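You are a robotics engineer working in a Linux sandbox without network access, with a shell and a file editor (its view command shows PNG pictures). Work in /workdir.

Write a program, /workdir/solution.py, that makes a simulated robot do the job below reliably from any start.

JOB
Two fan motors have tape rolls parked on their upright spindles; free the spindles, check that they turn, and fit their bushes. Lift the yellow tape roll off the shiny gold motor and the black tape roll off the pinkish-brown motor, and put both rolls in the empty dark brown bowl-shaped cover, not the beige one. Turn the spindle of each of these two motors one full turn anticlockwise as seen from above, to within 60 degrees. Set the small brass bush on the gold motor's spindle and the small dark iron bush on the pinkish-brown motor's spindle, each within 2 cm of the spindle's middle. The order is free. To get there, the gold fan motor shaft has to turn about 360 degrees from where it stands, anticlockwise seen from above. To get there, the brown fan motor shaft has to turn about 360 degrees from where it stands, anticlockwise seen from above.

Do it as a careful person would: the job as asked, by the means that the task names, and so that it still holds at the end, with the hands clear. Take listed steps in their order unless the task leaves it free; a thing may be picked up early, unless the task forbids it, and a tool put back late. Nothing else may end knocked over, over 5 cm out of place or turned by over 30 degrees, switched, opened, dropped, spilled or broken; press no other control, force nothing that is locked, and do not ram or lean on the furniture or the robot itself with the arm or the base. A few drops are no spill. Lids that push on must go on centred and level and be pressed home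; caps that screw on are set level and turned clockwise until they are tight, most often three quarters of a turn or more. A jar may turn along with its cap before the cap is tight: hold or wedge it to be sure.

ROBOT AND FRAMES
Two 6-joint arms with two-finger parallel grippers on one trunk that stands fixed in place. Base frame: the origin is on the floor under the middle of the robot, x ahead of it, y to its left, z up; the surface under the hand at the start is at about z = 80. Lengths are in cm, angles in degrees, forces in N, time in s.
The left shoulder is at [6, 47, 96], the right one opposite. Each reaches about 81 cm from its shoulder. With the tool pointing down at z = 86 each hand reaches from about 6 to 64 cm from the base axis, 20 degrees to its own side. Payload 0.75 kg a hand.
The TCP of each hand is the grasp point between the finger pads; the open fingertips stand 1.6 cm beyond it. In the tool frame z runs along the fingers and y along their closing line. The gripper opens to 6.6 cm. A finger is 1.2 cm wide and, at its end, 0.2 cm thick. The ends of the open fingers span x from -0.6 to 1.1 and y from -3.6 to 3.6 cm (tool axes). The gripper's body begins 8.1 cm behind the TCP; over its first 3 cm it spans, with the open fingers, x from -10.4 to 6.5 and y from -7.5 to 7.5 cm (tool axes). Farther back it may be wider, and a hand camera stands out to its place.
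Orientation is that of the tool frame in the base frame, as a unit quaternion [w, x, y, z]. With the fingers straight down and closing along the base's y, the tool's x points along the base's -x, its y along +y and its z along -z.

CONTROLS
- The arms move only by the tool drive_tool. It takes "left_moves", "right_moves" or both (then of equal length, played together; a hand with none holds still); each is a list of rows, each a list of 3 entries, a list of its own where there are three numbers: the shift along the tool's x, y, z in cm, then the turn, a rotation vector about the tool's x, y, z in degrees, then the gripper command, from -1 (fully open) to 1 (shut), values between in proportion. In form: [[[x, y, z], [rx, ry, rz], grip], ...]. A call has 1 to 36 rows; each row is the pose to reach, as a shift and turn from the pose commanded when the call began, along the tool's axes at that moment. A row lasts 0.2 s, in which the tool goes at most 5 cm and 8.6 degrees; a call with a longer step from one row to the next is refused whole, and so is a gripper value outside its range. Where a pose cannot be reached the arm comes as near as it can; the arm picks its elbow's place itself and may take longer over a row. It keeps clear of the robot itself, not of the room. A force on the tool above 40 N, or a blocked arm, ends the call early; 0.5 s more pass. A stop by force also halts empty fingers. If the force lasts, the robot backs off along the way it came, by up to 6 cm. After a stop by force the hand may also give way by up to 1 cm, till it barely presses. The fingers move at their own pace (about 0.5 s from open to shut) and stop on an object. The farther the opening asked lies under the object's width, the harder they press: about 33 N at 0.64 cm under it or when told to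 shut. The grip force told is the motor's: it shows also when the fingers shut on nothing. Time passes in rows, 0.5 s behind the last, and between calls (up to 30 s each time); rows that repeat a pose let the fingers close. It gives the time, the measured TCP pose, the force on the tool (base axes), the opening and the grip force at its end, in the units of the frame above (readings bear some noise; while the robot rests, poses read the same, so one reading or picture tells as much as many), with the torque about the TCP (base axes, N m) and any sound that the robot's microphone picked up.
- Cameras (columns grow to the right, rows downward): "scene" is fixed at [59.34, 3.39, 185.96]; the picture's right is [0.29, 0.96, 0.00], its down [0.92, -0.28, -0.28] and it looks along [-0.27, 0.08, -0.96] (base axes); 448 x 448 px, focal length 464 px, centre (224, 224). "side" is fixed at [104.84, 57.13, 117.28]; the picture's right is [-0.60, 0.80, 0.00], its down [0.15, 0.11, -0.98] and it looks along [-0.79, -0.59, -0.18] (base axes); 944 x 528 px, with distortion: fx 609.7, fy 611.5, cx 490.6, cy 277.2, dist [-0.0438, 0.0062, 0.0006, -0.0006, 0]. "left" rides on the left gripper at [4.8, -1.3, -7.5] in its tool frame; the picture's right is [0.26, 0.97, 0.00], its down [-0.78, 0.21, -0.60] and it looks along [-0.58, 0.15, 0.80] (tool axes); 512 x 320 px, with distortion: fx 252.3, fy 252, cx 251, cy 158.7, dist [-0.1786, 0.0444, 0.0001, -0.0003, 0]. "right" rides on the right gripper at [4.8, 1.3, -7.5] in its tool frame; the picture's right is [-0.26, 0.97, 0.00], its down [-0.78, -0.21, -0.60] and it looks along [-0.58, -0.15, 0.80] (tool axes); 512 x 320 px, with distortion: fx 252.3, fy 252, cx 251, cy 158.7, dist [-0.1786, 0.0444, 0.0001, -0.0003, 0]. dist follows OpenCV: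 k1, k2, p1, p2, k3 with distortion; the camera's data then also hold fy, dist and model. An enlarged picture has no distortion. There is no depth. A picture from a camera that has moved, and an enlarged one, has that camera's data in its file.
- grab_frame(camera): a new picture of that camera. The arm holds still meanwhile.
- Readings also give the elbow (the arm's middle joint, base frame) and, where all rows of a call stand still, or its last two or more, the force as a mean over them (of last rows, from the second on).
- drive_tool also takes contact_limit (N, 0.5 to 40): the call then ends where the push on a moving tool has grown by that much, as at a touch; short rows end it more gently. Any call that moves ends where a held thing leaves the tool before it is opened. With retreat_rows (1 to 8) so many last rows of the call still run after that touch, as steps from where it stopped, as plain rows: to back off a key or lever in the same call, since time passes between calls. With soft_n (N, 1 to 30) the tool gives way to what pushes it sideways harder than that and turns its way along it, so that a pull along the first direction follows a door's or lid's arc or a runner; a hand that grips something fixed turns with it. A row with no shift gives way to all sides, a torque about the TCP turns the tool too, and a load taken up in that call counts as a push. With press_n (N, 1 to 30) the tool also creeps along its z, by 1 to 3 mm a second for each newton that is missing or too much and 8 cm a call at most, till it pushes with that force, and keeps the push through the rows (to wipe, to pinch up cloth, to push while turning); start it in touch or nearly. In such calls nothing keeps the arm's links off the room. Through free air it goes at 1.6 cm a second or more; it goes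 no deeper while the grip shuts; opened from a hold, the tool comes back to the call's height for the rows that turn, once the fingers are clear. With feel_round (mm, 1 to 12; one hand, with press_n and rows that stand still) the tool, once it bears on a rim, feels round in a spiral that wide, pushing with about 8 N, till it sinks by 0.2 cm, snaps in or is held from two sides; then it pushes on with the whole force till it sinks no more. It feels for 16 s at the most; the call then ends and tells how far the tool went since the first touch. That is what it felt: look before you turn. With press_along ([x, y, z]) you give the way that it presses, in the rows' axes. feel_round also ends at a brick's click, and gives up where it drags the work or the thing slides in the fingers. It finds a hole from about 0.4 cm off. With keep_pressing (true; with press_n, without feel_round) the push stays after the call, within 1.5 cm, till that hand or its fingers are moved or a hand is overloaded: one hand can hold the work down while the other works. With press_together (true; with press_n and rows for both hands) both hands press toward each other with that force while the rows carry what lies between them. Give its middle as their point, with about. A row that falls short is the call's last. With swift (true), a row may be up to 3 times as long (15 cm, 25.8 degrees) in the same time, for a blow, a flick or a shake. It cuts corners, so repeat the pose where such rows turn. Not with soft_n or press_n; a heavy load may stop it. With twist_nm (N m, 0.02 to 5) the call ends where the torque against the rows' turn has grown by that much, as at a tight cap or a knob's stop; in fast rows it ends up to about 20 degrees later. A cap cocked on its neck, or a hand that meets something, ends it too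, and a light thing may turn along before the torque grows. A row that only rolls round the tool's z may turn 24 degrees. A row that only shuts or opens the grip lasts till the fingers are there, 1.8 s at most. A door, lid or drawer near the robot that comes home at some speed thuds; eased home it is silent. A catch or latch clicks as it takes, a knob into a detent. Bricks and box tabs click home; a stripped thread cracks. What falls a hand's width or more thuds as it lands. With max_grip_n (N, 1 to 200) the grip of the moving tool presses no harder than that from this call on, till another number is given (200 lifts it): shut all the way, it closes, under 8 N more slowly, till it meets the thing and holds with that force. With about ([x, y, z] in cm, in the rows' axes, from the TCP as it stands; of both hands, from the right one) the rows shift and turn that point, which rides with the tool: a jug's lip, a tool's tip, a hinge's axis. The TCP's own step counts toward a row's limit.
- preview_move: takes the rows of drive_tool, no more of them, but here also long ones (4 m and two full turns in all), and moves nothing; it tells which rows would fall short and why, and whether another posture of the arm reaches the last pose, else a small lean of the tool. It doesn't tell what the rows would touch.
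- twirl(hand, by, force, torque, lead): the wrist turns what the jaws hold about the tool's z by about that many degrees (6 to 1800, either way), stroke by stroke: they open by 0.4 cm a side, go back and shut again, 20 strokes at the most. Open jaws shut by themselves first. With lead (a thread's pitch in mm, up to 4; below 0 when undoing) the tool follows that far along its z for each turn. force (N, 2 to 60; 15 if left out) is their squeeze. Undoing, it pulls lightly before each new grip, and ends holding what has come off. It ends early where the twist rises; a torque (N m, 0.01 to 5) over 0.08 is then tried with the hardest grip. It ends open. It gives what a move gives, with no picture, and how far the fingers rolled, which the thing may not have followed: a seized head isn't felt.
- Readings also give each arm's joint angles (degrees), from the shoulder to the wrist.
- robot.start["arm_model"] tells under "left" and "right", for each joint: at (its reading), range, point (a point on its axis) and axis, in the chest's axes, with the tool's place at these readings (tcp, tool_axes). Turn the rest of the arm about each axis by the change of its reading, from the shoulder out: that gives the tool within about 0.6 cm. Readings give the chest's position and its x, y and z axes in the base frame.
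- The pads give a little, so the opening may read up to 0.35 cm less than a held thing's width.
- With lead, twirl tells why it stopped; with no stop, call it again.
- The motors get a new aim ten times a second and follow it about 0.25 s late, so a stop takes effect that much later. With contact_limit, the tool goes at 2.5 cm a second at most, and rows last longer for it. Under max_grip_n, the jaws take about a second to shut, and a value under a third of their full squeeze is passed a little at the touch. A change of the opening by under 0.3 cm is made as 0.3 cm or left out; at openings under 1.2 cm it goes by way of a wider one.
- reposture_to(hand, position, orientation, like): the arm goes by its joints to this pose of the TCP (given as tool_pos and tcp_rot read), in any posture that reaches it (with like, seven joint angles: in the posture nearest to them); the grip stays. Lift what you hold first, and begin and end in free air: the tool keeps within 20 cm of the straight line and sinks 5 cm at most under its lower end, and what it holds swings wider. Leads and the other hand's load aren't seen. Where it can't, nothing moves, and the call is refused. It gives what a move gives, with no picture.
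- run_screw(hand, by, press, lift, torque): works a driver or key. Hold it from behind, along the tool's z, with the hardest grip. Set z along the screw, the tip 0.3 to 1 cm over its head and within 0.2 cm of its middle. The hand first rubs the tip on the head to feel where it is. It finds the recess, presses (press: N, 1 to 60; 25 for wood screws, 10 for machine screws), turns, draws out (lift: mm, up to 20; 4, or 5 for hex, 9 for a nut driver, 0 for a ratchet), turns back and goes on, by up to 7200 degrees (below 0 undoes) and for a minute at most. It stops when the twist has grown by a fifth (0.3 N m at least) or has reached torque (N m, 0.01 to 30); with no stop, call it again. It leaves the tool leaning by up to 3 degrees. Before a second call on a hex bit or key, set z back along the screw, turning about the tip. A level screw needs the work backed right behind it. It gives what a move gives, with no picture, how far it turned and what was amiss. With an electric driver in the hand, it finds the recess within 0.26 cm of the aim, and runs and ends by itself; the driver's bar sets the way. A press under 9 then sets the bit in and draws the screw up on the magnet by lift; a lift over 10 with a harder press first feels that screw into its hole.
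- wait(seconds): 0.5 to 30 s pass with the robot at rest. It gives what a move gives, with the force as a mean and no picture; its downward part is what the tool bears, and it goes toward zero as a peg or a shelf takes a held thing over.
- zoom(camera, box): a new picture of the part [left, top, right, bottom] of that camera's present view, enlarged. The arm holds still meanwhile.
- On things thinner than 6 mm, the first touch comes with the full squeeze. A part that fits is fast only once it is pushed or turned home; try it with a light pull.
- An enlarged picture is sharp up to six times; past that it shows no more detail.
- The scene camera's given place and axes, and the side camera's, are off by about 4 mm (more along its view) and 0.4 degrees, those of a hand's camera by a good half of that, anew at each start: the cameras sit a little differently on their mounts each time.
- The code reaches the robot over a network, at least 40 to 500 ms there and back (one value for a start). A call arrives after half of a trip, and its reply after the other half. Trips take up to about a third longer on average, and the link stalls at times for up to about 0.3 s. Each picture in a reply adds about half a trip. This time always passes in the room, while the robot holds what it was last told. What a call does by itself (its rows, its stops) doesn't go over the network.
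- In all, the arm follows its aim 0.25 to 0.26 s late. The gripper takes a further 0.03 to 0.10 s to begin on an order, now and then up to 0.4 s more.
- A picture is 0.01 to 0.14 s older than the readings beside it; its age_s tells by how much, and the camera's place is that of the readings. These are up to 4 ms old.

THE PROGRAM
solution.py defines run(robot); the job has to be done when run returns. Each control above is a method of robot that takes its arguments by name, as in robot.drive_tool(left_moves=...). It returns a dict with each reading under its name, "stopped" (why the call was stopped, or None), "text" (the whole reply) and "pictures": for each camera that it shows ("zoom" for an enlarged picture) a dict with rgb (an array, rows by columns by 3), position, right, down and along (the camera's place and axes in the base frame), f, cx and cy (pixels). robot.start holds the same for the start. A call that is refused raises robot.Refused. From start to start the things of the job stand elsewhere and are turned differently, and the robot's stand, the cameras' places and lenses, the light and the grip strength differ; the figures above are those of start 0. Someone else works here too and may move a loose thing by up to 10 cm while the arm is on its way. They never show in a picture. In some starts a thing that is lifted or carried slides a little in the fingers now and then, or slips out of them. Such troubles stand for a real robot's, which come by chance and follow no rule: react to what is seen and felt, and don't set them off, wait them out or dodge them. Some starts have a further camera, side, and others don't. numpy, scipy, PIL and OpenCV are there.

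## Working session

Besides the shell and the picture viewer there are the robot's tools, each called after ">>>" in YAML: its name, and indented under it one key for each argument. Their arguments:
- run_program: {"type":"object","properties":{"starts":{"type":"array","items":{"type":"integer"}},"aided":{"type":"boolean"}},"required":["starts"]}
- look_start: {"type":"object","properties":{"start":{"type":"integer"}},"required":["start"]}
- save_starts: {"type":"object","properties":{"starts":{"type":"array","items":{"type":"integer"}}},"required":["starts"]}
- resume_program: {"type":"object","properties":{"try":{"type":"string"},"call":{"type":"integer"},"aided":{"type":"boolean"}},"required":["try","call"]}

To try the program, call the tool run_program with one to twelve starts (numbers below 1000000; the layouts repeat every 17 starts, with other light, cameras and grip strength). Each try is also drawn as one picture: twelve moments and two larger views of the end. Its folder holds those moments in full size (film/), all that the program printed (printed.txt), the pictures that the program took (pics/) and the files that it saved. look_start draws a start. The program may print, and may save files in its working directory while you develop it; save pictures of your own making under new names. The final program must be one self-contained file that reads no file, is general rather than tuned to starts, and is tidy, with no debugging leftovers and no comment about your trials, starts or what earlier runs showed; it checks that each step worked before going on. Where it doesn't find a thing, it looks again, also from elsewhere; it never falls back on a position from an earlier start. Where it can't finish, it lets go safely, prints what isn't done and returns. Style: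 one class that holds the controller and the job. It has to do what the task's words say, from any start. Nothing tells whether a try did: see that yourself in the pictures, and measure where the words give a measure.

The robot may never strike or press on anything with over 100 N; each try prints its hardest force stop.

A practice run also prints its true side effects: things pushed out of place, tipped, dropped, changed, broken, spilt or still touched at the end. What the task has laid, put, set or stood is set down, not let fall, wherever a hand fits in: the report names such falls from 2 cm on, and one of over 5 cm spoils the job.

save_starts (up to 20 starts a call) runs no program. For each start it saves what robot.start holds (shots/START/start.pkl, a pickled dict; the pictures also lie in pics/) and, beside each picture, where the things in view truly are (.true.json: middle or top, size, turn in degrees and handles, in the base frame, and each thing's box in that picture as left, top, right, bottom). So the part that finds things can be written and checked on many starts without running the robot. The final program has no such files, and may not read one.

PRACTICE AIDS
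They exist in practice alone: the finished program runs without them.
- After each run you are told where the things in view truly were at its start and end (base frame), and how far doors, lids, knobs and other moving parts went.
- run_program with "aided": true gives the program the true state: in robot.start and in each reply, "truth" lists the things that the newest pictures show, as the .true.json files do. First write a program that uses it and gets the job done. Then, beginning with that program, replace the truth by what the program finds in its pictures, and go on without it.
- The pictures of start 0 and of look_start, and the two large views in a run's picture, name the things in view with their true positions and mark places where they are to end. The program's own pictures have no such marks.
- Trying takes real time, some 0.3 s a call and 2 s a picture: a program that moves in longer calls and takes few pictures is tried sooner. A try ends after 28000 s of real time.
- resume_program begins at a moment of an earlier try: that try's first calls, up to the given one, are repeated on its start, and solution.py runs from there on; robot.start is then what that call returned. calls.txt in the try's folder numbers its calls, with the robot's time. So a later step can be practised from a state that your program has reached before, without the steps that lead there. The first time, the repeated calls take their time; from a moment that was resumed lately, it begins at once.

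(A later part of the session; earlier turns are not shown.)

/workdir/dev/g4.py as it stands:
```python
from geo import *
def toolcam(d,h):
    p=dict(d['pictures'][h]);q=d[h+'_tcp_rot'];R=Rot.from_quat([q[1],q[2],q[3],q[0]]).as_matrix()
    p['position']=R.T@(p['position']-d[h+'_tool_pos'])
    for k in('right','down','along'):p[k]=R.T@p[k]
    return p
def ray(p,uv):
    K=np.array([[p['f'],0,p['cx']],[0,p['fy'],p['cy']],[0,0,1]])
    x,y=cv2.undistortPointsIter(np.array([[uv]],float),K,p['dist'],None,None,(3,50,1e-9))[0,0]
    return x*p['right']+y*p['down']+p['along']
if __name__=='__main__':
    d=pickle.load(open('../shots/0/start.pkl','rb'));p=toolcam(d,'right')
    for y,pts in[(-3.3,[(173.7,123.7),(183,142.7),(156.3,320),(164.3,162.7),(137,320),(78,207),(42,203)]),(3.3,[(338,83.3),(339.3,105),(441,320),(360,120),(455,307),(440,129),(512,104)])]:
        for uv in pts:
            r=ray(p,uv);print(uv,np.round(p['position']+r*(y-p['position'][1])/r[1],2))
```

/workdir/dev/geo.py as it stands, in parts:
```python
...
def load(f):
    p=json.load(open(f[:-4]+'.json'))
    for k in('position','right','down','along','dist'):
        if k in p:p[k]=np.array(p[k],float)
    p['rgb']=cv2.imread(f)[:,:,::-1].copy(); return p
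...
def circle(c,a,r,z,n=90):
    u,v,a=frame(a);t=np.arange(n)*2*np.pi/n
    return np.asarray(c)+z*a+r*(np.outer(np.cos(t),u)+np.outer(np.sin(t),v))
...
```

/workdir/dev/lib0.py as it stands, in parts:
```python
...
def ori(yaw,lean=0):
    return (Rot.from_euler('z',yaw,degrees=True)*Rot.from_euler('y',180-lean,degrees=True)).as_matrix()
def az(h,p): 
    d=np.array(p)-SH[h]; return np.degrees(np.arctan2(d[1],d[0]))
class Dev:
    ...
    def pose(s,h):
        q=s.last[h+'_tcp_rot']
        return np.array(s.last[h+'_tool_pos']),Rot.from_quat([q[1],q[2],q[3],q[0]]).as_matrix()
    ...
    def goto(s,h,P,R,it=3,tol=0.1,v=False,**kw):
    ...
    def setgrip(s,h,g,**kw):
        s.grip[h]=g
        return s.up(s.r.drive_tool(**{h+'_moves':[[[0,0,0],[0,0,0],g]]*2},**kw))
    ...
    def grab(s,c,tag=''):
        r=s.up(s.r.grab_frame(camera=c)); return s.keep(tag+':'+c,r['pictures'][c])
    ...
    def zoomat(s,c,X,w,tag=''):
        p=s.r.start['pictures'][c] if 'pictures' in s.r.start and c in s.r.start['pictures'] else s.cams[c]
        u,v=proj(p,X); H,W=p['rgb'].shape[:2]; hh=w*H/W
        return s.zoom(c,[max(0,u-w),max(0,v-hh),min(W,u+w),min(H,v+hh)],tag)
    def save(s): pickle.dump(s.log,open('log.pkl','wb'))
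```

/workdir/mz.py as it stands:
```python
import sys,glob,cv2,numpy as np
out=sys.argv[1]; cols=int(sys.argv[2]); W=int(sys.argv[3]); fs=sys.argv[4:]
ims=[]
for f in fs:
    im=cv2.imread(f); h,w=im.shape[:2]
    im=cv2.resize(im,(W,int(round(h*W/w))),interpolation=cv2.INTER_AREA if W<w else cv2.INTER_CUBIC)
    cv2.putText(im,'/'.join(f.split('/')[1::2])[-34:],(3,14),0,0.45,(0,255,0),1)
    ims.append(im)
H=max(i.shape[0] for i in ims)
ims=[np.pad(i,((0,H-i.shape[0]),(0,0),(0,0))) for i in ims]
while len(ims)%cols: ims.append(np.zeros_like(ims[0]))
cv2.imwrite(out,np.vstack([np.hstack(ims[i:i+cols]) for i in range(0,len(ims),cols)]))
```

```bash
cd /workdir/dev; cat > vis.py <<'E'
import cv2
import numpy as np
from scipy.spatial.transform import Rotation

UP = np.array([0.0, 0.0, 1.0])


def unit(v):
    v = np.asarray(v, float)
    return v / np.linalg.norm(v, axis=-1, keepdims=True)


def across(axis):
    """Two unit vectors square to the axis and to each other."""
    u = unit(np.cross([0, 1, 0] if abs(axis[1]) < 0.9 else [1, 0, 0], axis))
    return u, np.cross(axis, u)


def project(pic, pts):
    """Pixel coordinates of points; nan where the lens does not see them."""
    d = np.asarray(pts, float) - pic["position"]
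    depth = d @ pic["along"]
    depth = np.where(depth > 0.5, depth, np.nan)
    x, y = d @ pic["right"] / depth, d @ pic["down"] / depth
    if "dist" in pic:
        k1, k2, p1, p2, k3 = pic["dist"]
        r2 = x * x + y * y
        s = np.where(r2 < 4, 1 + r2 * (k1 + r2 * (k2 + r2 * k3)), np.nan)
        x, y = (x * s + 2 * p1 * x * y + p2 * (r2 + 2 * x * x),
                y * s + 2 * p2 * x * y + p1 * (r2 + 2 * y * y))
    return np.stack([pic["cx"] + pic["f"] * x, pic["cy"] + pic.get("fy", pic["f"]) * y], -1)


def sample(image, uv):
    """Image values at a 2-d array of pixel coordinates; zero outside."""
    where = np.nan_to_num(uv - 0.5, nan=-99).clip(-99, 9999).astype(np.float32)
    return cv2.remap(image, where, None, cv2.INTER_LINEAR)


def prepare(pic):
    """Adds what the finders need: gradients, their noise, and the usable pixels."""
    pic = dict(pic)
    pic["colour"] = np.asarray(pic["rgb"], np.float32)
    pic["tone"] = np.sqrt(pic["colour"] + 12)
    soft = cv2.GaussianBlur(pic["tone"], (0, 0), 1.0)
    pic["gx"], pic["gy"] = cv2.Sobel(soft, -1, 1, 0) / 8, cv2.Sobel(soft, -1, 0, 1) / 8
    pic["noise"] = max(0.02, float(np.percentile(np.linalg.norm(pic["gx"], axis=2), 40)))
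    pic["clear"] = np.zeros(soft.shape[:2], np.float32)
    pic["clear"][2:-2, 2:-2] = 1
    return pic


def outline(shape, centre, axis, eye):
    """Points and tangents of those edges of a round thing that it does not hide itself."""
    u, v = across(axis)
    basis = np.array([u, v, axis])
    eye = basis @ (eye - centre)
    pts, tangents = [], []
    for r, z in shape["rings"]:
        t = np.linspace(0, 2 * np.pi, int(36 + 8 * r), endpoint=False)
        pts.append(np.stack([r * np.cos(t), r * np.sin(t), np.full_like(t, z)], 1))
        tangents.append(np.stack([-np.sin(t), np.cos(t), 0 * t], 1))
    for r, z0, z1 in shape["walls"]:
        off = np.hypot(eye[0], eye[1])
        for side in (-1, 1) if off > 1.5 * r else ():
            t = np.arctan2(eye[1], eye[0]) + side * np.arccos(r / off)
            pts.append([[r * np.cos(t), r * np.sin(t), z] for z in np.linspace(z0, z1, 8)])
            tangents.append(np.tile(UP, (8, 1)))
    pts, tangents = np.vstack(pts), np.vstack(tangents)
    rays = pts[:, None] + unit(eye - pts)[:, None] * np.geomspace(0.04, 12, 40)[:, None]
    r, z = np.hypot(rays[..., 0], rays[..., 1]), rays[..., 2]
    seen = np.ones(len(pts), bool)
    for r0, r1, z0, z1 in shape["solid"]:
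        seen &= ~((r > r0 + 0.01) & (r < r1 - 0.01) & (z > z0 + 0.01) & (z < z1 - 0.01)).any(1)
    outline.ids = seen
    return centre + pts[seen] @ basis, tangents[seen] @ basis


def nearby_edges(pic, pts, tangents, centre, reach):
    """For each model point in view: how a shift and a turn about centre move it across
    its edge (pixels), and the offsets and strengths of the picture's edges near it."""
    uv = project(pic, pts)
    keep = sample(pic["clear"], uv[None])[0] > 0.99
    nearby_edges.keep = keep
    if keep.sum() < 12:
        return None
    pts, uv = pts[keep], uv[keep]
    along = unit(project(pic, pts + 0.01 * tangents[keep]) - uv)
    normal = np.stack([along[:, 1], -along[:, 0]], 1)
    shift = np.stack([((project(pic, pts + 0.01 * e) - uv) * normal).sum(1) / 0.01 for e in np.eye(3)], 1)
    jacobian = np.hstack([shift, np.cross(pts - centre, shift)])
    steps = np.arange(-np.ceil(reach), np.ceil(reach) + 0.1, 0.5)
    line = uv[:, None] + normal[:, None] * steps[:, None]
    gx, gy = (sum(sample(pic[g], line + k * along[:, None]) for k in (-1.5, 0, 1.5)) / 3 for g in ("gx", "gy"))
    nx, ny = normal[:, 0, None, None], normal[:, 1, None, None]
    square = np.linalg.norm(gx * nx + gy * ny, axis=2)
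    askew = np.linalg.norm(gy * nx - gx * ny, axis=2)[:, 1:-1]
    before, here, after = square[:, :-2], square[:, 1:-1], square[:, 2:]
    peak = (here > before) & (here >= after) & (sample(pic["clear"], line)[:, 1:-1] > 0.99)
    strength = np.maximum(here - 2 * askew, 0) ** 2
    weight = peak * strength / (strength + (3 * pic["noise"]) ** 2)
    offset = steps[1:-1] + 0.25 * (before - after) / np.minimum(before - 2 * here + after, -1e-9)
    best = np.argsort(-weight, axis=1)[:, :8]
    return jacobian, np.take_along_axis(offset, best, 1), np.take_along_axis(weight, best, 1)


def best_motion(edges, mean, spread, seeds, window):
    """The small motion that lays the model on the edges best, from each of the seeds,
    held by a prior (mean, spread). Gives it and the share of the model that is matched."""
    jacobian, offset, weight = edges
    stiffness = np.diag(1 / spread ** 2)
    worth = 60 / len(offset)
    motion = seeds
    for width in np.r_[np.geomspace(max(window, 1.2), 1.0, 8), 1.0, 1.0, 1.0]:
        miss = offset - (motion @ jacobian.T)[..., None]
        like = weight * np.exp(-0.5 * (miss / width) ** 2)
        total = like.sum(2)
        trust = worth * total / (total + 0.15) / width ** 2
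        aim = (like * offset).sum(2) / (total + 1e-9)
        weighted = jacobian.T * trust[:, None]
        motion = np.linalg.solve(weighted @ jacobian + stiffness,
                                 weighted @ aim[..., None] + (stiffness @ mean)[:, None])[..., 0]
    share = like.max(2).mean(1)
    best = np.argmax(share - 0.005 * (((motion - mean) / spread) ** 2).sum(1))
    best_motion.last = like[best], miss[best]
    return motion[best], float(share[best])


def fit(pic, shape, centre, axis, slack, tilt):
    """Refines the pose of a round thing (the middle of its foot, and its axis) in a
    picture. slack (cm) and tilt (degrees) say how far off the given pose may be."""
    grip = centre + shape["height"] * axis
    spread = np.r_[[max(2 * slack, 0.5)] * 3, [np.radians(tilt)] * 3]
    gone = np.zeros(6)
    random = np.random.default_rng(0)
    for scatter in (1.0, 0.4, 0.15):
        sight = grip - pic["position"]
        scale = pic["f"] / np.linalg.norm(sight)
        doubt = scatter * scale * (0.5 * slack + 0.4 * np.radians(tilt) * shape["height"])
        pts, tangents = outline(shape, grip - shape["height"] * axis, axis, pic["position"])
        edges = nearby_edges(pic, pts, tangents, grip, 3 * doubt + 5)
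        if edges is None:
            return None
        seeds = random.normal(size=(24, 6)) * scatter * np.r_[[0.3 * slack] * 3, spread[3:] * 0.7]
        seeds[:, :3] += random.normal(size=(24, 1)) * scatter * slack * unit(sight)
        seeds[0] = 0
        motion, share = best_motion(edges, -gone, spread, seeds, 0.5 * doubt)
        gone += motion
        grip, axis = grip + motion[:3], Rotation.from_rotvec(motion[3:]).apply(axis)
    return {"centre": grip - shape["height"] * axis, "axis": axis, "match": share,
            "in_view": len(edges[0]) / len(pts)}


def candidates(pic, shape, middle, span, count):
    """The likeliest places of an upright round thing whose foot is level with middle and
    within span of it, best first: its main rings are sought in views from straight above."""
    pixel = np.linalg.norm(middle - pic["position"]) / pic["f"]
    radii = [r for r, _ in shape["marks"]]
    cell = max(0.7 * pixel, min(radii) / 8, max(radii) / 45)
    rim = int(max(radii) / cell) + 4
    n = int(span / cell) + rim
    steps = np.arange(-n, n + 1) * cell
    grid = np.stack(np.meshgrid(middle[0] + steps, middle[1] + steps, middle[2]), -1)[:, :, 0]
    kx, ky = np.meshgrid(steps[n - rim:n + rim + 1], steps[n - rim:n + rim + 1])
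    angle = 2 * np.arctan2(ky, kx)
    tone = cv2.GaussianBlur(pic["tone"], (0, 0), max(0.5, 0.5 * cell / pixel))
    score = 0
    for z in {z for _, z in shape["marks"]}:
        uv = project(pic, grid + z * UP)
        flat = cv2.GaussianBlur(sample(tone, uv), (0, 0), 0.7)
        clear = cv2.erode(sample(pic["clear"], uv), np.ones((5, 5), np.uint8)) > 0.99
        gx, gy = cv2.Sobel(flat, -1, 1, 0) / 8, cv2.Sobel(flat, -1, 0, 1) / 8
        power = (gx * gx + gy * gy).sum(2)
        if not clear.any():
            return []
        norm = clear / (power + 4 * np.median(power[clear]) + 1e-4)
        kernel = 0
        for r in (r for r, level in shape["marks"] if level == z):
            ring = np.exp(-0.5 * ((np.hypot(kx, ky) - r) / cell) ** 2)
            kernel = kernel + ring / ring.sum() / len(radii)
        score = score + cv2.filter2D((gx * gx - gy * gy).sum(2) * norm, -1, kernel * np.cos(angle))
        score = score + cv2.filter2D((2 * gx * gy).sum(2) * norm, -1, kernel * np.sin(angle))
    score = score[rim:-rim, rim:-rim].astype(np.float32)
    peaks = np.argwhere((score >= cv2.dilate(score, np.ones((9, 9), np.uint8))) & (score > 0.05))
    peaks = sorted(peaks, key=lambda p: -score[p[0], p[1]])[:count]
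    return [(grid[i + rim, j + rim], float(score[i, j])) for i, j in peaks]
E
cat > g5.py <<'E'
from g4 import toolcam
from geo import load
import pickle
from vis import *
from scipy.optimize import least_squares
# params: xfar, xnear, ztip, xfar at z=-4, xnear_outer at -4, youter at -4, y outer at tip
def lines(q,w=3.3):
    P=[];T=[]
    for s in(-1,1):
        for a,b,n in[([q[0],w,q[2]],[q[1],w,q[2]],10),([q[0],w,q[2]],[q[3],w,-3.5],20),([q[1],w+q[6],q[2]],[q[4],w+q[5],-3],20)]:
            a=np.array(a)*[1,s,1];b=np.array(b)*[1,s,1];t=np.linspace(.12,.88,n)[:,None]
            P.append(a+(b-a)*t);T.append(np.tile(unit(b-a),(n,1)))
    return np.vstack(P),np.vstack(T)
q=np.array([0.05,1.0,1.5,-0.9,2.3,0.8,0.03])
pics=[]
for s in range(17):
    d=pickle.load(open(f'../shots/{s}/start.pkl','rb'))
    for h in('left','right'): pics.append(prepare(toolcam(d,h)))
off=np.zeros((34,3));rng=np.random.default_rng(0)
for it in range(6):
    A=[];B=[];sc=[]
    P,T=lines(q)
    dP=[(lines(q+1e-3*e)[0]-P)/1e-3 for e in np.eye(7)]
    for i,p in enumerate(pics):
        for reach,win,sd in([(30,6,.25),(12,3,.05)] if it<3 else [(10,2,.03)]):
            E=nearby_edges(p,P+off[i],T,np.zeros(3),reach)
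            seeds=rng.normal(size=(60,6))*[sd,sd,sd,0,0,0]
            m,s=best_motion(E,np.r_[-off[i],0,0,0],np.array([.5,.5,.5,1e-5,1e-5,1e-5]),seeds,win);off[i]+=m[:3]
        sc.append(s)
        E=nearby_edges(p,P+off[i],T,np.zeros(3),10);k=nearby_edges.keep
        J,o,w=E;ww=[5,4,3,2,1.5,1.2][it];like=w*np.exp(-.5*(o/ww)**2);tot=like.sum(1);tr=np.sqrt(tot/(tot+.15));aim=(like*o).sum(1)/(tot+1e-9)
        a=np.zeros((len(J),7+102));a[:,:7]=np.stack([(J[:,:3]*d[k]).sum(1) for d in dP],1);a[:,7+3*i:10+3*i]=J[:,:3]
        A.append(a*tr[:,None]);B.append(aim*tr)
    A.append(np.c_[np.zeros((102,7)),np.eye(102)*3]);B.append(-off.ravel()*3)
    A.append(np.c_[np.eye(7)*2,np.zeros((7,102))]);B.append(np.zeros(7))
    x=np.linalg.lstsq(np.vstack(A),np.concatenate(B),rcond=None)[0];q+=x[:7];off+=x[7:].reshape(-1,3)
    print(np.round(q,3),np.round(np.mean(sc),2),np.round(np.min(sc),2))
print(np.round(off.T,2));print(np.round(sc,2),off[::2].mean(0),off[1::2].mean(0),off.std(0))
ims=[]
for i in list(np.argsort(sc)[:4])+[1,2]:
    im=cv2.resize(pics[i]['rgb'][:,:,::-1],None,fx=1.25,fy=1.25)
    for u in project(pics[i],lines(q)[0]+off[i]):
        if np.isfinite(u).all(): cv2.circle(im,(int(u[0]*1.25),int(u[1]*1.25)),1,(0,255,0),-1)
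    ims.append(im)
cv2.imwrite('../pics/a.png',np.vstack([np.hstack(ims[i:i+3]) for i in (0,3)]))
E
time python3 g5.py
```

```text
[-0.135  0.904  1.529 -1.011  2.029  1.285 -0.142] 0.56 0.4
[-0.176  0.876  1.554 -1.018  1.941  1.549 -0.081] 0.58 0.45
[-0.187  0.86   1.563 -1.025  1.911  1.621 -0.019] 0.6 0.44
[-0.179  0.879  1.556 -1.028  1.892  1.654 -0.047] 0.6 0.46
[-0.172  0.899  1.552 -1.033  1.878  1.688 -0.097] 0.6 0.46
[-0.166  0.912  1.547 -1.044  1.868  1.714 -0.128] 0.61 0.46
[[-0.2   0.16 -0.29 -0.14 -0.01 -0.07 -0.05  0.1   0.16  0.32 -0.01 -0.45
   0.15  0.25  0.08  0.38 -0.21  0.25  0.38  0.75 -0.28 -0.32 -0.06  0.12
  -0.21 -0.14 -0.09 -0.23 -0.11  0.07  0.13 -0.02 -0.21 -0.19]
 [-0.09  0.25 -0.02  0.09 -0.06 -0.17  0.2   0.4  -0.15 -0.11  0.01 -0.05
  -0.32  0.16 -0.17  0.05 -0.2   0.17 -0.03  0.21 -0.07 -0.08 -0.11  0.25
  -0.09  0.38  0.03 -0.15 -0.14  0.34 -0.18  0.05 -0.13 -0.  ]
 [ 0.   -0.06  0.36  0.22  0.05  0.5   0.06 -0.01  0.03  0.24 -0.04  0.25
  -0.48 -0.35 -0.1  -0.26 -0.22 -0.   -0.16 -0.87  0.58  0.1  -0.2  -0.1
   0.12 -0.26  0.17  0.02  0.08 -0.04 -0.19  0.19  0.06  0.3 ]]
[0.62 0.76 0.55 0.67 0.56 0.64 0.53 0.62 0.46 0.69 0.49 0.73 0.62 0.66
 0.65 0.68 0.48 0.59 0.54 0.49 0.47 0.69 0.54 0.7  0.6  0.65 0.59 0.65
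 0.6  0.66 0.59 0.56 0.58 0.66] [-0.04994666 -0.08911802  0.0064438 ] [ 0.04991504  0.10579007 -0.00915908] [0.24324724 0.17692801 0.2715812 ]
real	0m5.543s
user	0m5.585s
sys	0m0.482s
```

View /workdir/pics/a.png

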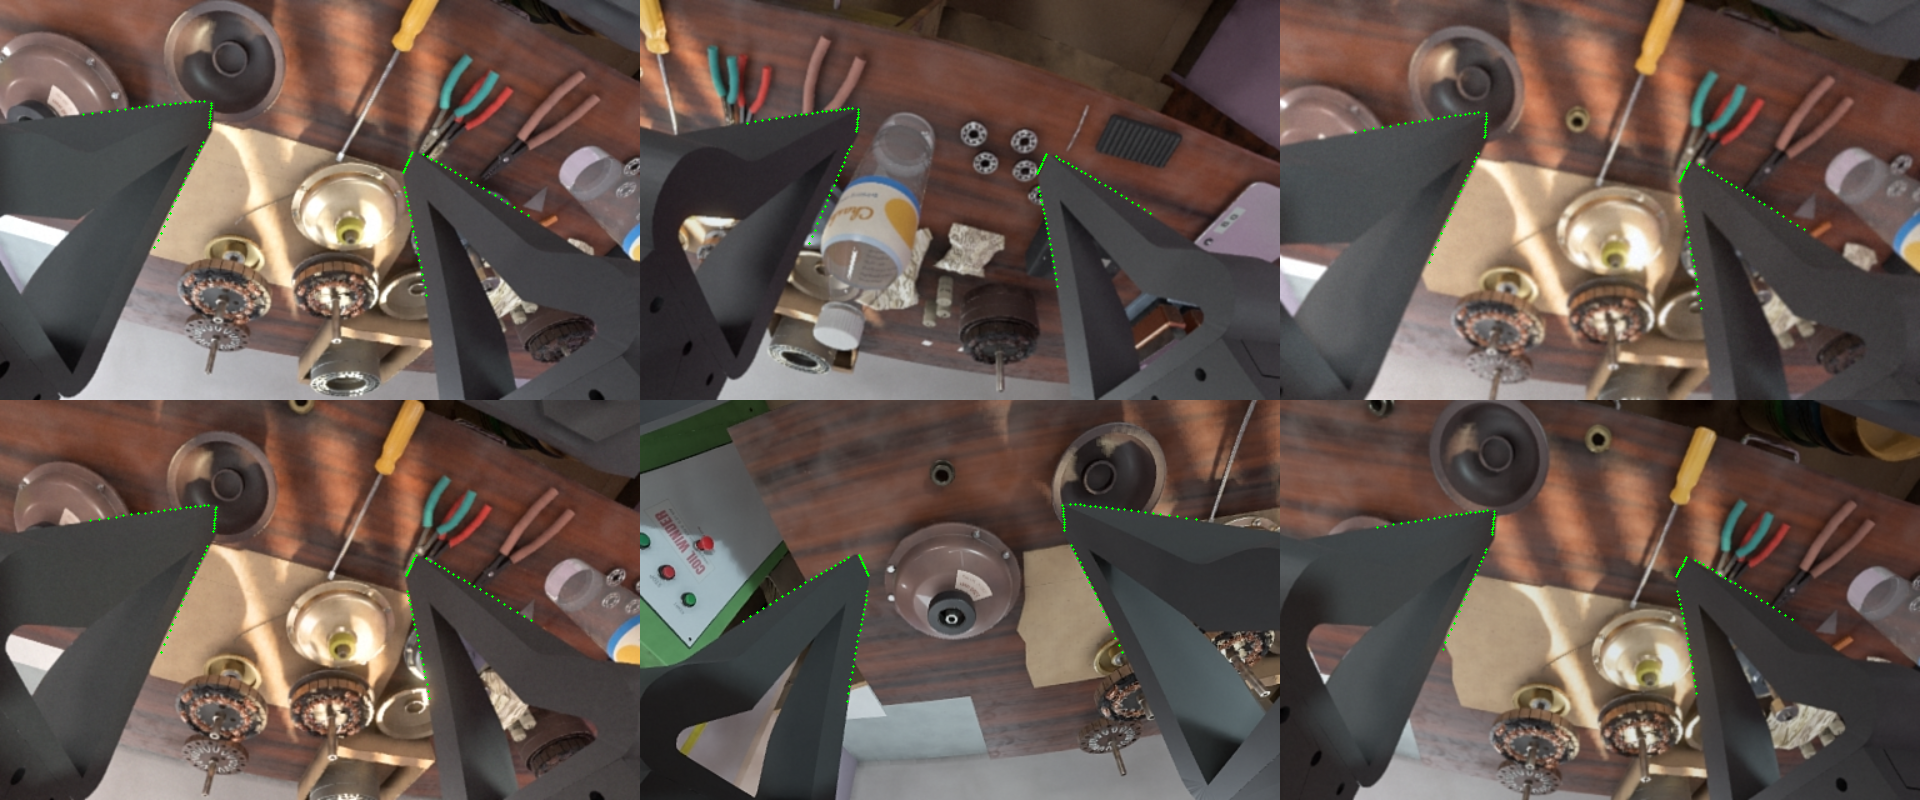

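```bash
cd /workdir; cat > dev/e2.py <<'E'
def run(robot):
    d=Dev(robot)
    for cam in('scene','side'):
        for n in('gold fan motor','brown fan motor','scorched motor cover','brass shaft bush','yellow tape roll','insulating tape roll'):
            if n not in d.T: continue
            p=robot.start['pictures'][cam];c=np.array(d.T[n]['centre']);s=p['f']/np.linalg.norm(c-p['position'])
            w=s*(d.T[n]['size'][0]*.5+1.5)*(1.4 if cam=='side' else 1)
            try: d.zoomat(cam,c,w,n)
            except robot.Refused as e: print(e)
    for h,n in[('left','gold fan motor'),('right','brown fan motor')]:
        c=np.array(d.T[n]['centre']); a=az(h,c); u=np.array([np.cos(np.radians(a)),np.sin(np.radians(a)),0])
        p=d.pose(h)[0]
        d.goto(h,[p[0],p[1],114],d.pose(h)[1],it=1)
        d.goto(h,c-12*u+[0,0,28],ori(a),it=1)
        d.goto(h,c-9*u+[0,0,16],ori(a),it=1)
        for g in(-1,-.4,.2,1):
            d.setgrip(h,g);d.grab(h,'finger');print(h,g,d.last[h+'_gripper_width'])
        d.setgrip(h,-1)
    d.save()
E
cat dev/lib0.py dev/e2.py > solution.py
```

```text
(no output)
```

>>> run_program:
  starts: [1,3,4,12]
  aided: true

```text
start 1: the program ran to its end; ended at 24 s after 36 calls; force stops 0; side effects: none; picture: runs/004_start1/film.png
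truly, at the start (base frame, cm): yellow tape roll middle [58.5, 30.2, 87.3], turned -90.0 degrees; cover top [33.3, 4.5, 80.4], turned 1.0 degrees; insulating tape roll middle [53.0, -12.0, 89.3], turned -90.0 degrees; gold fan motor shaft middle [58.5, 30.2, 87.9], turned to 0.0 degrees (shut 0.0, open 360.0); brown fan motor shaft middle [53.0, -12.0, 89.5], turned to 0.0 degrees (shut 0.0, open 360.0); brass shaft bush middle [29.5, 16.3, 80.7], turned -49.0 degrees; gold fan motor middle [58.5, 30.2, 83.3], turned -70.0 degrees; iron shaft bush middle [29.4, -11.1, 80.7], turned 176.0 degrees; brown fan motor middle [53.0, -12.0, 84.2], turned -90.0 degrees; scorched motor cover middle [33.3, 4.5, 82.2], turned 1.0 degrees; yellow screwdriver middle [38.5, 27.3, 81.2], turned 85.0 degrees; teal nose pliers middle [40.0, 36.5, 80.8], turned -5.0 degrees; teal nose pliers handle middle [38.3, 38.8, 81.6], turned to 1.0 degrees (shut 0.0, open 34.0); red nose pliers middle [40.5, 39.5, 80.5], turned -15.0 degrees; red nose pliers handle middle [39.6, 41.9, 80.5], turned to 2.0 degrees (shut 0.0, open 34.0)
truly, at the end (base frame, cm): yellow tape roll middle [58.5, 30.2, 87.3], turned -90.0 degrees; cover top [33.3, 4.5, 80.4], turned 1.0 degrees; insulating tape roll middle [53.0, -12.0, 89.3], turned -90.0 degrees; gold fan motor shaft middle [58.5, 30.2, 87.9], turned to 0.0 degrees (shut 0.0, open 360.0); brown fan motor shaft middle [53.0, -12.0, 89.5], turned to 0.0 degrees (shut 0.0, open 360.0); brass shaft bush middle [29.5, 16.3, 80.7], turned -49.0 degrees; gold fan motor middle [58.5, 30.2, 83.3], turned -70.0 degrees; iron shaft bush middle [29.4, -11.1, 80.7], turned 176.0 degrees; brown fan motor middle [53.0, -12.0, 84.2], turned -90.0 degrees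; slate fan motor shaft middle [56.8, 50.5, 92.0], turned to 0.0 degrees (shut 0.0, open 360.0); teal nose pliers handle middle [38.3, 38.8, 81.6], turned to 1.0 degrees (shut 0.0, open 34.0); teal nose pliers middle [40.0, 36.5, 80.8], turned -5.0 degrees; red nose pliers middle [40.5, 39.5, 80.5], turned -15.0 degrees; red nose pliers handle middle [39.6, 41.9, 80.5], turned to 2.0 degrees (shut 0.0, open 34.0); slate fan motor middle [56.8, 50.5, 83.3], turned -40.0 degrees; yellow screwdriver middle [38.5, 27.3, 81.2], turned 85.0 degrees
truly, parts that move: gold fan motor shaft turns from 0 (shut) to 360 (open) degrees: 0 at the start, 0 to 0 on the way, 0 at the end; brown fan motor shaft turns from 0 (shut) to 360 (open) degrees: 0 at the start, 0 to 0 on the way, 0 at the end; teal nose pliers handle turns from 0 (shut) to 34 (open) degrees: 1 at the start, 1 to 1 on the way, 1 at the end; red nose pliers handle turns from 0 (shut) to 34 (open) degrees: 2 at the start, 2 to 2 on the way, 2 at the end; slate fan motor shaft turns from 0 (shut) to 360 (open) degrees: 0 at the start, 0 to 0 on the way, 0 at the end
left -1 6.6
left -0.4 4.6
left 0.2 2.6
left 1 0.0
right -1 6.6
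right -0.4 4.6
right 0.2 2.6
right 1 0.0

start 3: the program ran to its end; ended at 29 s after 36 calls; force stops 0; side effects: none; picture: runs/004_start3/film.png
truly, at the start (base frame, cm): yellow tape roll middle [53.5, 30.2, 87.3], turned -90.0 degrees; cover top [30.8, 6.0, 80.4], turned 5.0 degrees; insulating tape roll middle [48.0, -12.0, 89.3], turned -90.0 degrees; gold fan motor shaft middle [53.5, 30.2, 87.9], turned to 0.0 degrees (shut 0.0, open 360.0); brown fan motor shaft middle [48.0, -12.0, 89.5], turned to 0.0 degrees (shut 0.0, open 360.0); brass shaft bush middle [36.4, 17.2, 80.7], turned 91.0 degrees; gold fan motor middle [53.5, 30.2, 83.3], turned -70.0 degrees; iron shaft bush middle [22.8, -13.5, 80.7], turned 2.0 degrees; brown fan motor middle [48.0, -12.0, 84.2], turned -90.0 degrees; yellow screwdriver middle [33.5, 27.3, 81.2], turned 85.0 degrees; scorched motor cover middle [30.8, 6.0, 82.2], turned 5.0 degrees; teal nose pliers middle [35.0, 36.5, 80.8], turned -5.0 degrees; teal nose pliers handle middle [33.3, 38.8, 81.6], turned to 1.0 degrees (shut 0.0, open 34.0); red nose pliers middle [35.5, 39.5, 80.5], turned -15.0 degrees; red nose pliers handle middle [34.6, 41.9, 80.5], turned to 2.0 degrees (shut 0.0, open 34.0); slate fan motor shaft middle [51.8, 50.5, 92.0], turned to 0.0 degrees (shut 0.0, open 360.0)
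truly, at the end (base frame, cm): yellow tape roll middle [53.5, 30.2, 87.3], turned -90.0 degrees; cover top [30.8, 6.0, 80.4], turned 5.0 degrees; insulating tape roll middle [48.0, -12.0, 89.3], turned -90.0 degrees; gold fan motor shaft middle [53.5, 30.2, 87.9], turned to 0.0 degrees (shut 0.0, open 360.0); brown fan motor shaft middle [48.0, -12.0, 89.5], turned to 0.0 degrees (shut 0.0, open 360.0); brass shaft bush middle [36.4, 17.2, 80.7], turned 91.0 degrees; gold fan motor middle [53.5, 30.2, 83.3], turned -70.0 degrees; iron shaft bush middle [22.8, -13.5, 80.7], turned 2.0 degrees; brown fan motor middle [48.0, -12.0, 84.2], turned -90.0 degrees; slate fan motor shaft middle [51.8, 50.5, 92.0], turned to 0.0 degrees (shut 0.0, open 360.0); teal nose pliers handle middle [33.3, 38.8, 81.6], turned to 1.0 degrees (shut 0.0, open 34.0); teal nose pliers middle [35.0, 36.5, 80.8], turned -5.0 degrees; red nose pliers middle [35.5, 39.5, 80.5], turned -15.0 degrees; red nose pliers handle middle [34.6, 41.9, 80.5], turned to 2.0 degrees (shut 0.0, open 34.0); slate fan motor middle [51.8, 50.5, 83.3], turned -40.0 degrees; yellow screwdriver middle [33.5, 27.3, 81.2], turned 85.0 degrees
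truly, parts that move: gold fan motor shaft turns from 0 (shut) to 360 (open) degrees: 0 at the start, 0 to 0 on the way, 0 at the end; brown fan motor shaft turns from 0 (shut) to 360 (open) degrees: 0 at the start, 0 to 0 on the way, 0 at the end; teal nose pliers handle turns from 0 (shut) to 34 (open) degrees: 1 at the start, 1 to 1 on the way, 1 at the end; red nose pliers handle turns from 0 (shut) to 34 (open) degrees: 2 at the start, 2 to 2 on the way, 2 at the end; slate fan motor shaft turns from 0 (shut) to 360 (open) degrees: 0 at the start, 0 to 0 on the way, 0 at the end
left -1 6.59
left -0.4 4.6
left 0.2 2.6
left 1 0.0
right -1 6.59
right -0.4 4.6
right 0.2 2.6
right 1 0.0

start 4: the program ran to its end; ended at 37 s after 36 calls; force stops 0; side effects: none; picture: runs/004_start4/film.png
truly, at the start (base frame, cm): yellow tape roll middle [53.5, 30.2, 87.3], turned -90.0 degrees; cover top [37.0, 9.0, 80.4], turned -90.0 degrees; insulating tape roll middle [48.0, -12.0, 89.3], turned -90.0 degrees; gold fan motor shaft middle [53.5, 30.2, 87.9], turned to 0.0 degrees (shut 0.0, open 360.0); brown fan motor shaft middle [48.0, -12.0, 89.5], turned to 0.0 degrees (shut 0.0, open 360.0); brass shaft bush middle [23.2, 9.7, 80.7], turned -156.0 degrees; gold fan motor middle [53.5, 30.2, 83.3], turned -70.0 degrees; iron shaft bush middle [29.1, -1.9, 80.7], turned -67.0 degrees; brown fan motor middle [48.0, -12.0, 84.2], turned -90.0 degrees; scorched motor cover middle [37.0, 9.0, 82.2], turned -90.0 degrees; yellow screwdriver middle [33.5, 27.3, 81.2], turned 85.0 degrees; teal nose pliers middle [35.0, 36.5, 80.8], turned -5.0 degrees; teal nose pliers handle middle [33.3, 38.8, 81.6], turned to 1.0 degrees (shut 0.0, open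 34.0); red nose pliers middle [35.5, 39.5, 80.5], turned -15.0 degrees; red nose pliers handle middle [34.6, 41.9, 80.5], turned to 2.0 degrees (shut 0.0, open 34.0); threading wire middle [59.3, 17.9, 80.5], turned -90.0 degrees
truly, at the end (base frame, cm): yellow tape roll middle [53.5, 30.2, 87.3], turned -90.0 degrees; cover top [37.0, 9.0, 80.4], turned -90.0 degrees; insulating tape roll middle [48.0, -12.0, 89.3], turned -90.0 degrees; gold fan motor shaft middle [53.5, 30.2, 87.9], turned to 0.0 degrees (shut 0.0, open 360.0); brown fan motor shaft middle [48.0, -12.0, 89.5], turned to 0.0 degrees (shut 0.0, open 360.0); brass shaft bush middle [23.2, 9.7, 80.7], turned -156.0 degrees; gold fan motor middle [53.5, 30.2, 83.3], turned -70.0 degrees; iron shaft bush middle [29.1, -1.9, 80.7], turned -67.0 degrees; brown fan motor middle [48.0, -12.0, 84.2], turned -90.0 degrees; slate fan motor shaft middle [51.8, 50.5, 92.0], turned to 0.0 degrees (shut 0.0, open 360.0); teal nose pliers handle middle [33.3, 38.8, 81.6], turned to 1.0 degrees (shut 0.0, open 34.0); teal nose pliers middle [35.0, 36.5, 80.8], turned -5.0 degrees; red nose pliers middle [35.5, 39.5, 80.5], turned -15.0 degrees; red nose pliers handle middle [34.6, 41.9, 80.5], turned to 2.0 degrees (shut 0.0, open 34.0); slate fan motor middle [51.8, 50.5, 83.3], turned -40.0 degrees; yellow screwdriver middle [33.5, 27.3, 81.2], turned 85.0 degrees
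truly, parts that move: gold fan motor shaft turns from 0 (shut) to 360 (open) degrees: 0 at the start, 0 to 0 on the way, 0 at the end; brown fan motor shaft turns from 0 (shut) to 360 (open) degrees: 0 at the start, 0 to 0 on the way, 0 at the end; teal nose pliers handle turns from 0 (shut) to 34 (open) degrees: 1 at the start, 1 to 1 on the way, 1 at the end; red nose pliers handle turns from 0 (shut) to 34 (open) degrees: 2 at the start, 2 to 2 on the way, 2 at the end; slate fan motor shaft turns from 0 (shut) to 360 (open) degrees: 0 at the start, 0 to 0 on the way, 0 at the end
left -1 6.61
left -0.4 4.61
left 0.2 2.61
left 1 0.0
right -1 6.61
right -0.4 4.61
right 0.2 2.61
right 1 0.0

start 12: the program ran to its end; ended at 27 s after 36 calls; force stops 0; side effects: none; picture: runs/004_start12/film.png
truly, at the start (base frame, cm): yellow tape roll middle [53.5, 35.2, 87.3], turned -90.0 degrees; cover top [37.6, 14.8, 80.4], turned -94.0 degrees; insulating tape roll middle [48.0, -7.0, 89.3], turned -90.0 degrees; gold fan motor shaft middle [53.5, 35.2, 87.9], turned to 0.0 degrees (shut 0.0, open 360.0); brown fan motor shaft middle [48.0, -7.0, 89.5], turned to 0.0 degrees (shut 0.0, open 360.0); brass shaft bush middle [27.2, 20.3, 80.7], turned -15.0 degrees; gold fan motor middle [53.5, 35.2, 83.3], turned -70.0 degrees; iron shaft bush middle [22.1, 9.9, 80.7], turned -1.0 degrees; brown fan motor middle [48.0, -7.0, 84.2], turned -90.0 degrees; yellow screwdriver middle [33.5, 32.3, 81.2], turned 85.0 degrees; scorched motor cover middle [37.6, 14.8, 82.2], turned -94.0 degrees; teal nose pliers middle [35.0, 41.5, 80.8], turned -5.0 degrees; teal nose pliers handle middle [33.3, 43.8, 81.6], turned to 1.0 degrees (shut 0.0,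 open 34.0); red nose pliers middle [35.5, 44.5, 80.5], turned -15.0 degrees; red nose pliers handle middle [34.6, 46.9, 80.5], turned to 2.0 degrees (shut 0.0, open 34.0); slate fan motor shaft middle [51.8, 55.5, 92.0], turned to 0.0 degrees (shut 0.0, open 360.0)
truly, at the end (base frame, cm): yellow tape roll middle [53.5, 35.2, 87.3], turned -90.0 degrees; cover top [37.6, 14.8, 80.4], turned -94.0 degrees; insulating tape roll middle [48.0, -7.0, 89.3], turned -90.0 degrees; gold fan motor shaft middle [53.5, 35.2, 87.9], turned to 0.0 degrees (shut 0.0, open 360.0); brown fan motor shaft middle [48.0, -7.0, 89.5], turned to 0.0 degrees (shut 0.0, open 360.0); brass shaft bush middle [27.2, 20.3, 80.7], turned -15.0 degrees; gold fan motor middle [53.5, 35.2, 83.3], turned -70.0 degrees; iron shaft bush middle [22.1, 9.9, 80.7], turned -1.0 degrees; brown fan motor middle [48.0, -7.0, 84.2], turned -90.0 degrees; slate fan motor shaft middle [51.8, 55.5, 92.0], turned to 0.0 degrees (shut 0.0, open 360.0); teal nose pliers handle middle [33.3, 43.8, 81.6], turned to 1.0 degrees (shut 0.0, open 34.0); teal nose pliers middle [35.0, 41.5, 80.8], turned -5.0 degrees; red nose pliers middle [35.5, 44.5, 80.5], turned -15.0 degrees; red nose pliers handle middle [34.6, 46.9, 80.5], turned to 2.0 degrees (shut 0.0, open 34.0); slate fan motor middle [51.8, 55.5, 83.3], turned -40.0 degrees; yellow screwdriver middle [33.5, 32.3, 81.2], turned 85.0 degrees
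truly, parts that move: gold fan motor shaft turns from 0 (shut) to 360 (open) degrees: 0 at the start, 0 to 0 on the way, 0 at the end; brown fan motor shaft turns from 0 (shut) to 360 (open) degrees: 0 at the start, 0 to 0 on the way, 0 at the end; teal nose pliers handle turns from 0 (shut) to 34 (open) degrees: 1 at the start, 1 to 1 on the way, 1 at the end; red nose pliers handle turns from 0 (shut) to 34 (open) degrees: 2 at the start, 2 to 2 on the way, 2 at the end; slate fan motor shaft turns from 0 (shut) to 360 (open) degrees: 0 at the start, 0 to 0 on the way, 0 at the end
left -1 6.6
left -0.4 4.59
left 0.2 2.58
left 1 0.0
right -1 6.6
right -0.4 4.59
right 0.2 2.58
right 1 0.0
```

```bash
cd /workdir/dev; cat > g6.py <<'E'
from g4 import toolcam
import pickle,glob
from vis import *
# per finger: A far tip corner, B near tip corner, C far edge at z=-3.5 (x,y), D outer at z=-3 (x,y)
def lines(q,w):
    P=[];T=[]
    for s,k in((-1,q[:10]),(1,q[10:])):
        A,B,C,D=k[0:3],k[3:6],[k[6],k[7],-3.5],[k[8],k[9],-3]
        for a,b,n in[(A,B,10),(A,C,20),(B,D,20)]:
            a=(np.array(a)+[0,w,0])*[1,s,1];b=(np.array(b)+[0,w,0])*[1,s,1];t=np.linspace(.12,.88,n)[:,None]
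            P.append(a+(b-a)*t);T.append(np.tile(unit(b-a),(n,1)))
    return np.vstack(P),np.vstack(T)
q=np.array([-.17,0,1.55,.9,0,1.55,-1.04,0,1.87,1.7]*2)
G=[]
for s in range(17):
    d=pickle.load(open(f'../shots/{s}/start.pkl','rb'))
    for h in('left','right'):
        g=[(prepare(toolcam(d,h)),3.3)]
        for f in glob.glob(f'../runs/004_start{s}/log.pkl'):
            for e in pickle.load(open(f,'rb')):
                if e['tag']=='finger:'+h and e['st'][h+'_gripper_width']>1:
                    g.append((prepare(toolcam(dict(e['st'],pictures={h:e['pic']}),h)),e['st'][h+'_gripper_width']/2))
        G.append(g)
off=np.zeros((34,3));rng=np.random.default_rng(0);N=20
for it in range(10):
    A=[];B=[];sc=[]
    for i,g in enumerate(G):
        for reach,win,sd in([(30,6,.25),(12,3,.05)] if it in(0,3) else [(10,2,.03)]):
            p,w=g[0];P,T=lines(q,w)
            E=nearby_edges(p,P+off[i],T,np.zeros(3),reach)
            seeds=rng.normal(size=(60,6))*[sd,sd,sd,0,0,0]
            m,s=best_motion(E,np.r_[-off[i],0,0,0],np.array([.5,.5,.5,1e-5,1e-5,1e-5]),seeds,win)
            if it<5: off[i]+=m[:3]
        sc.append(s)
        for p,w in g:
            P,T=lines(q,w);dP=[(lines(q+1e-3*e,w)[0]-P)/1e-3 for e in np.eye(N)]
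            E=nearby_edges(p,P+off[i],T,np.zeros(3),10);k=nearby_edges.keep
            J,o,w=E;ww=[5,4,4,3,3,2,1.5,1.2,1,1][it];like=w*np.exp(-.5*(o/ww)**2);tot=like.sum(1);tr=np.sqrt(tot/(tot+.15));aim=(like*o).sum(1)/(tot+1e-9)
            a=np.zeros((len(J),N+102));a[:,:N]=np.stack([(J[:,:3]*d[k]).sum(1) for d in dP],1);a[:,N+3*i:N+3+3*i]=J[:,:3]
            A.append(a*tr[:,None]);B.append(aim*tr)
    A.append(np.c_[np.zeros((102,N)),np.eye(102)*3]);B.append(-off.ravel()*3)
    A.append(np.c_[np.eye(N)*2,np.zeros((N,102))]);B.append(np.zeros(N))
    a=np.zeros((1,N+102));a[0,[1,4,11,14]]=[100,100,-100,-100];A.append(a);B.append([-(a[0,:N]@q)])
    x=np.linalg.lstsq(np.vstack(A),np.concatenate(B),rcond=None)[0];q+=x[:N];off+=x[N:].reshape(-1,3)
print(np.round(q.reshape(2,-1),3),np.round(np.mean(sc),2),np.round(np.min(sc),2))
print(np.round(sc,2),off[::2].mean(0),off[1::2].mean(0),off.std(0),np.abs(off).max(0))
np.save('off.npy',off)
ims=[]
for i,j in [(i,0) for i in np.argsort(sc)[:2]]+[(2,1),(2,3),(3,2),(3,3)]:
    p,w=G[i][j];im=cv2.resize(p['rgb'][:,:,::-1],None,fx=2,fy=2)
    for u in project(p,lines(q,w)[0]+off[i]):
        if np.isfinite(u).all(): cv2.circle(im,(int(u[0]*2),int(u[1]*2)),1,(0,255,0),-1)
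    ims.append(im[100:480,200:840])
cv2.imwrite('../pics/a.png',np.vstack([np.hstack(ims[i:i+3]) for i in (0,3)]))
E
time python3 g6.py; cd ..; python3 mz.py pics/b.png 3 640 runs/004_start{1,3,4,12}/pics/0{07,08,09}_zoom.png
```

```text
[[-0.2    0.004  1.613  0.815  0.03   1.696 -2.034  0.513  1.676  2.341]
 [-0.173 -0.007  1.573  0.806  0.041  1.721 -2.032  0.511  1.714  2.221]] 0.75 0.59
[0.76 0.85 0.7  0.87 0.66 0.8  0.59 0.8  0.62 0.84 0.65 0.9  0.72 0.77
 0.73 0.81 0.6  0.82 0.75 0.69 0.68 0.82 0.74 0.8  0.8  0.72 0.76 0.76
 0.76 0.83 0.71 0.75 0.76 0.87] [-0.03807207 -0.03240581 -0.0259817 ] [0.03789147 0.01845443 0.02689185] [0.23762095 0.14811811 0.23737721] [0.58509114 0.34585542 0.53605068]
real	0m9.972s
user	0m9.808s
sys	0m0.761s
```

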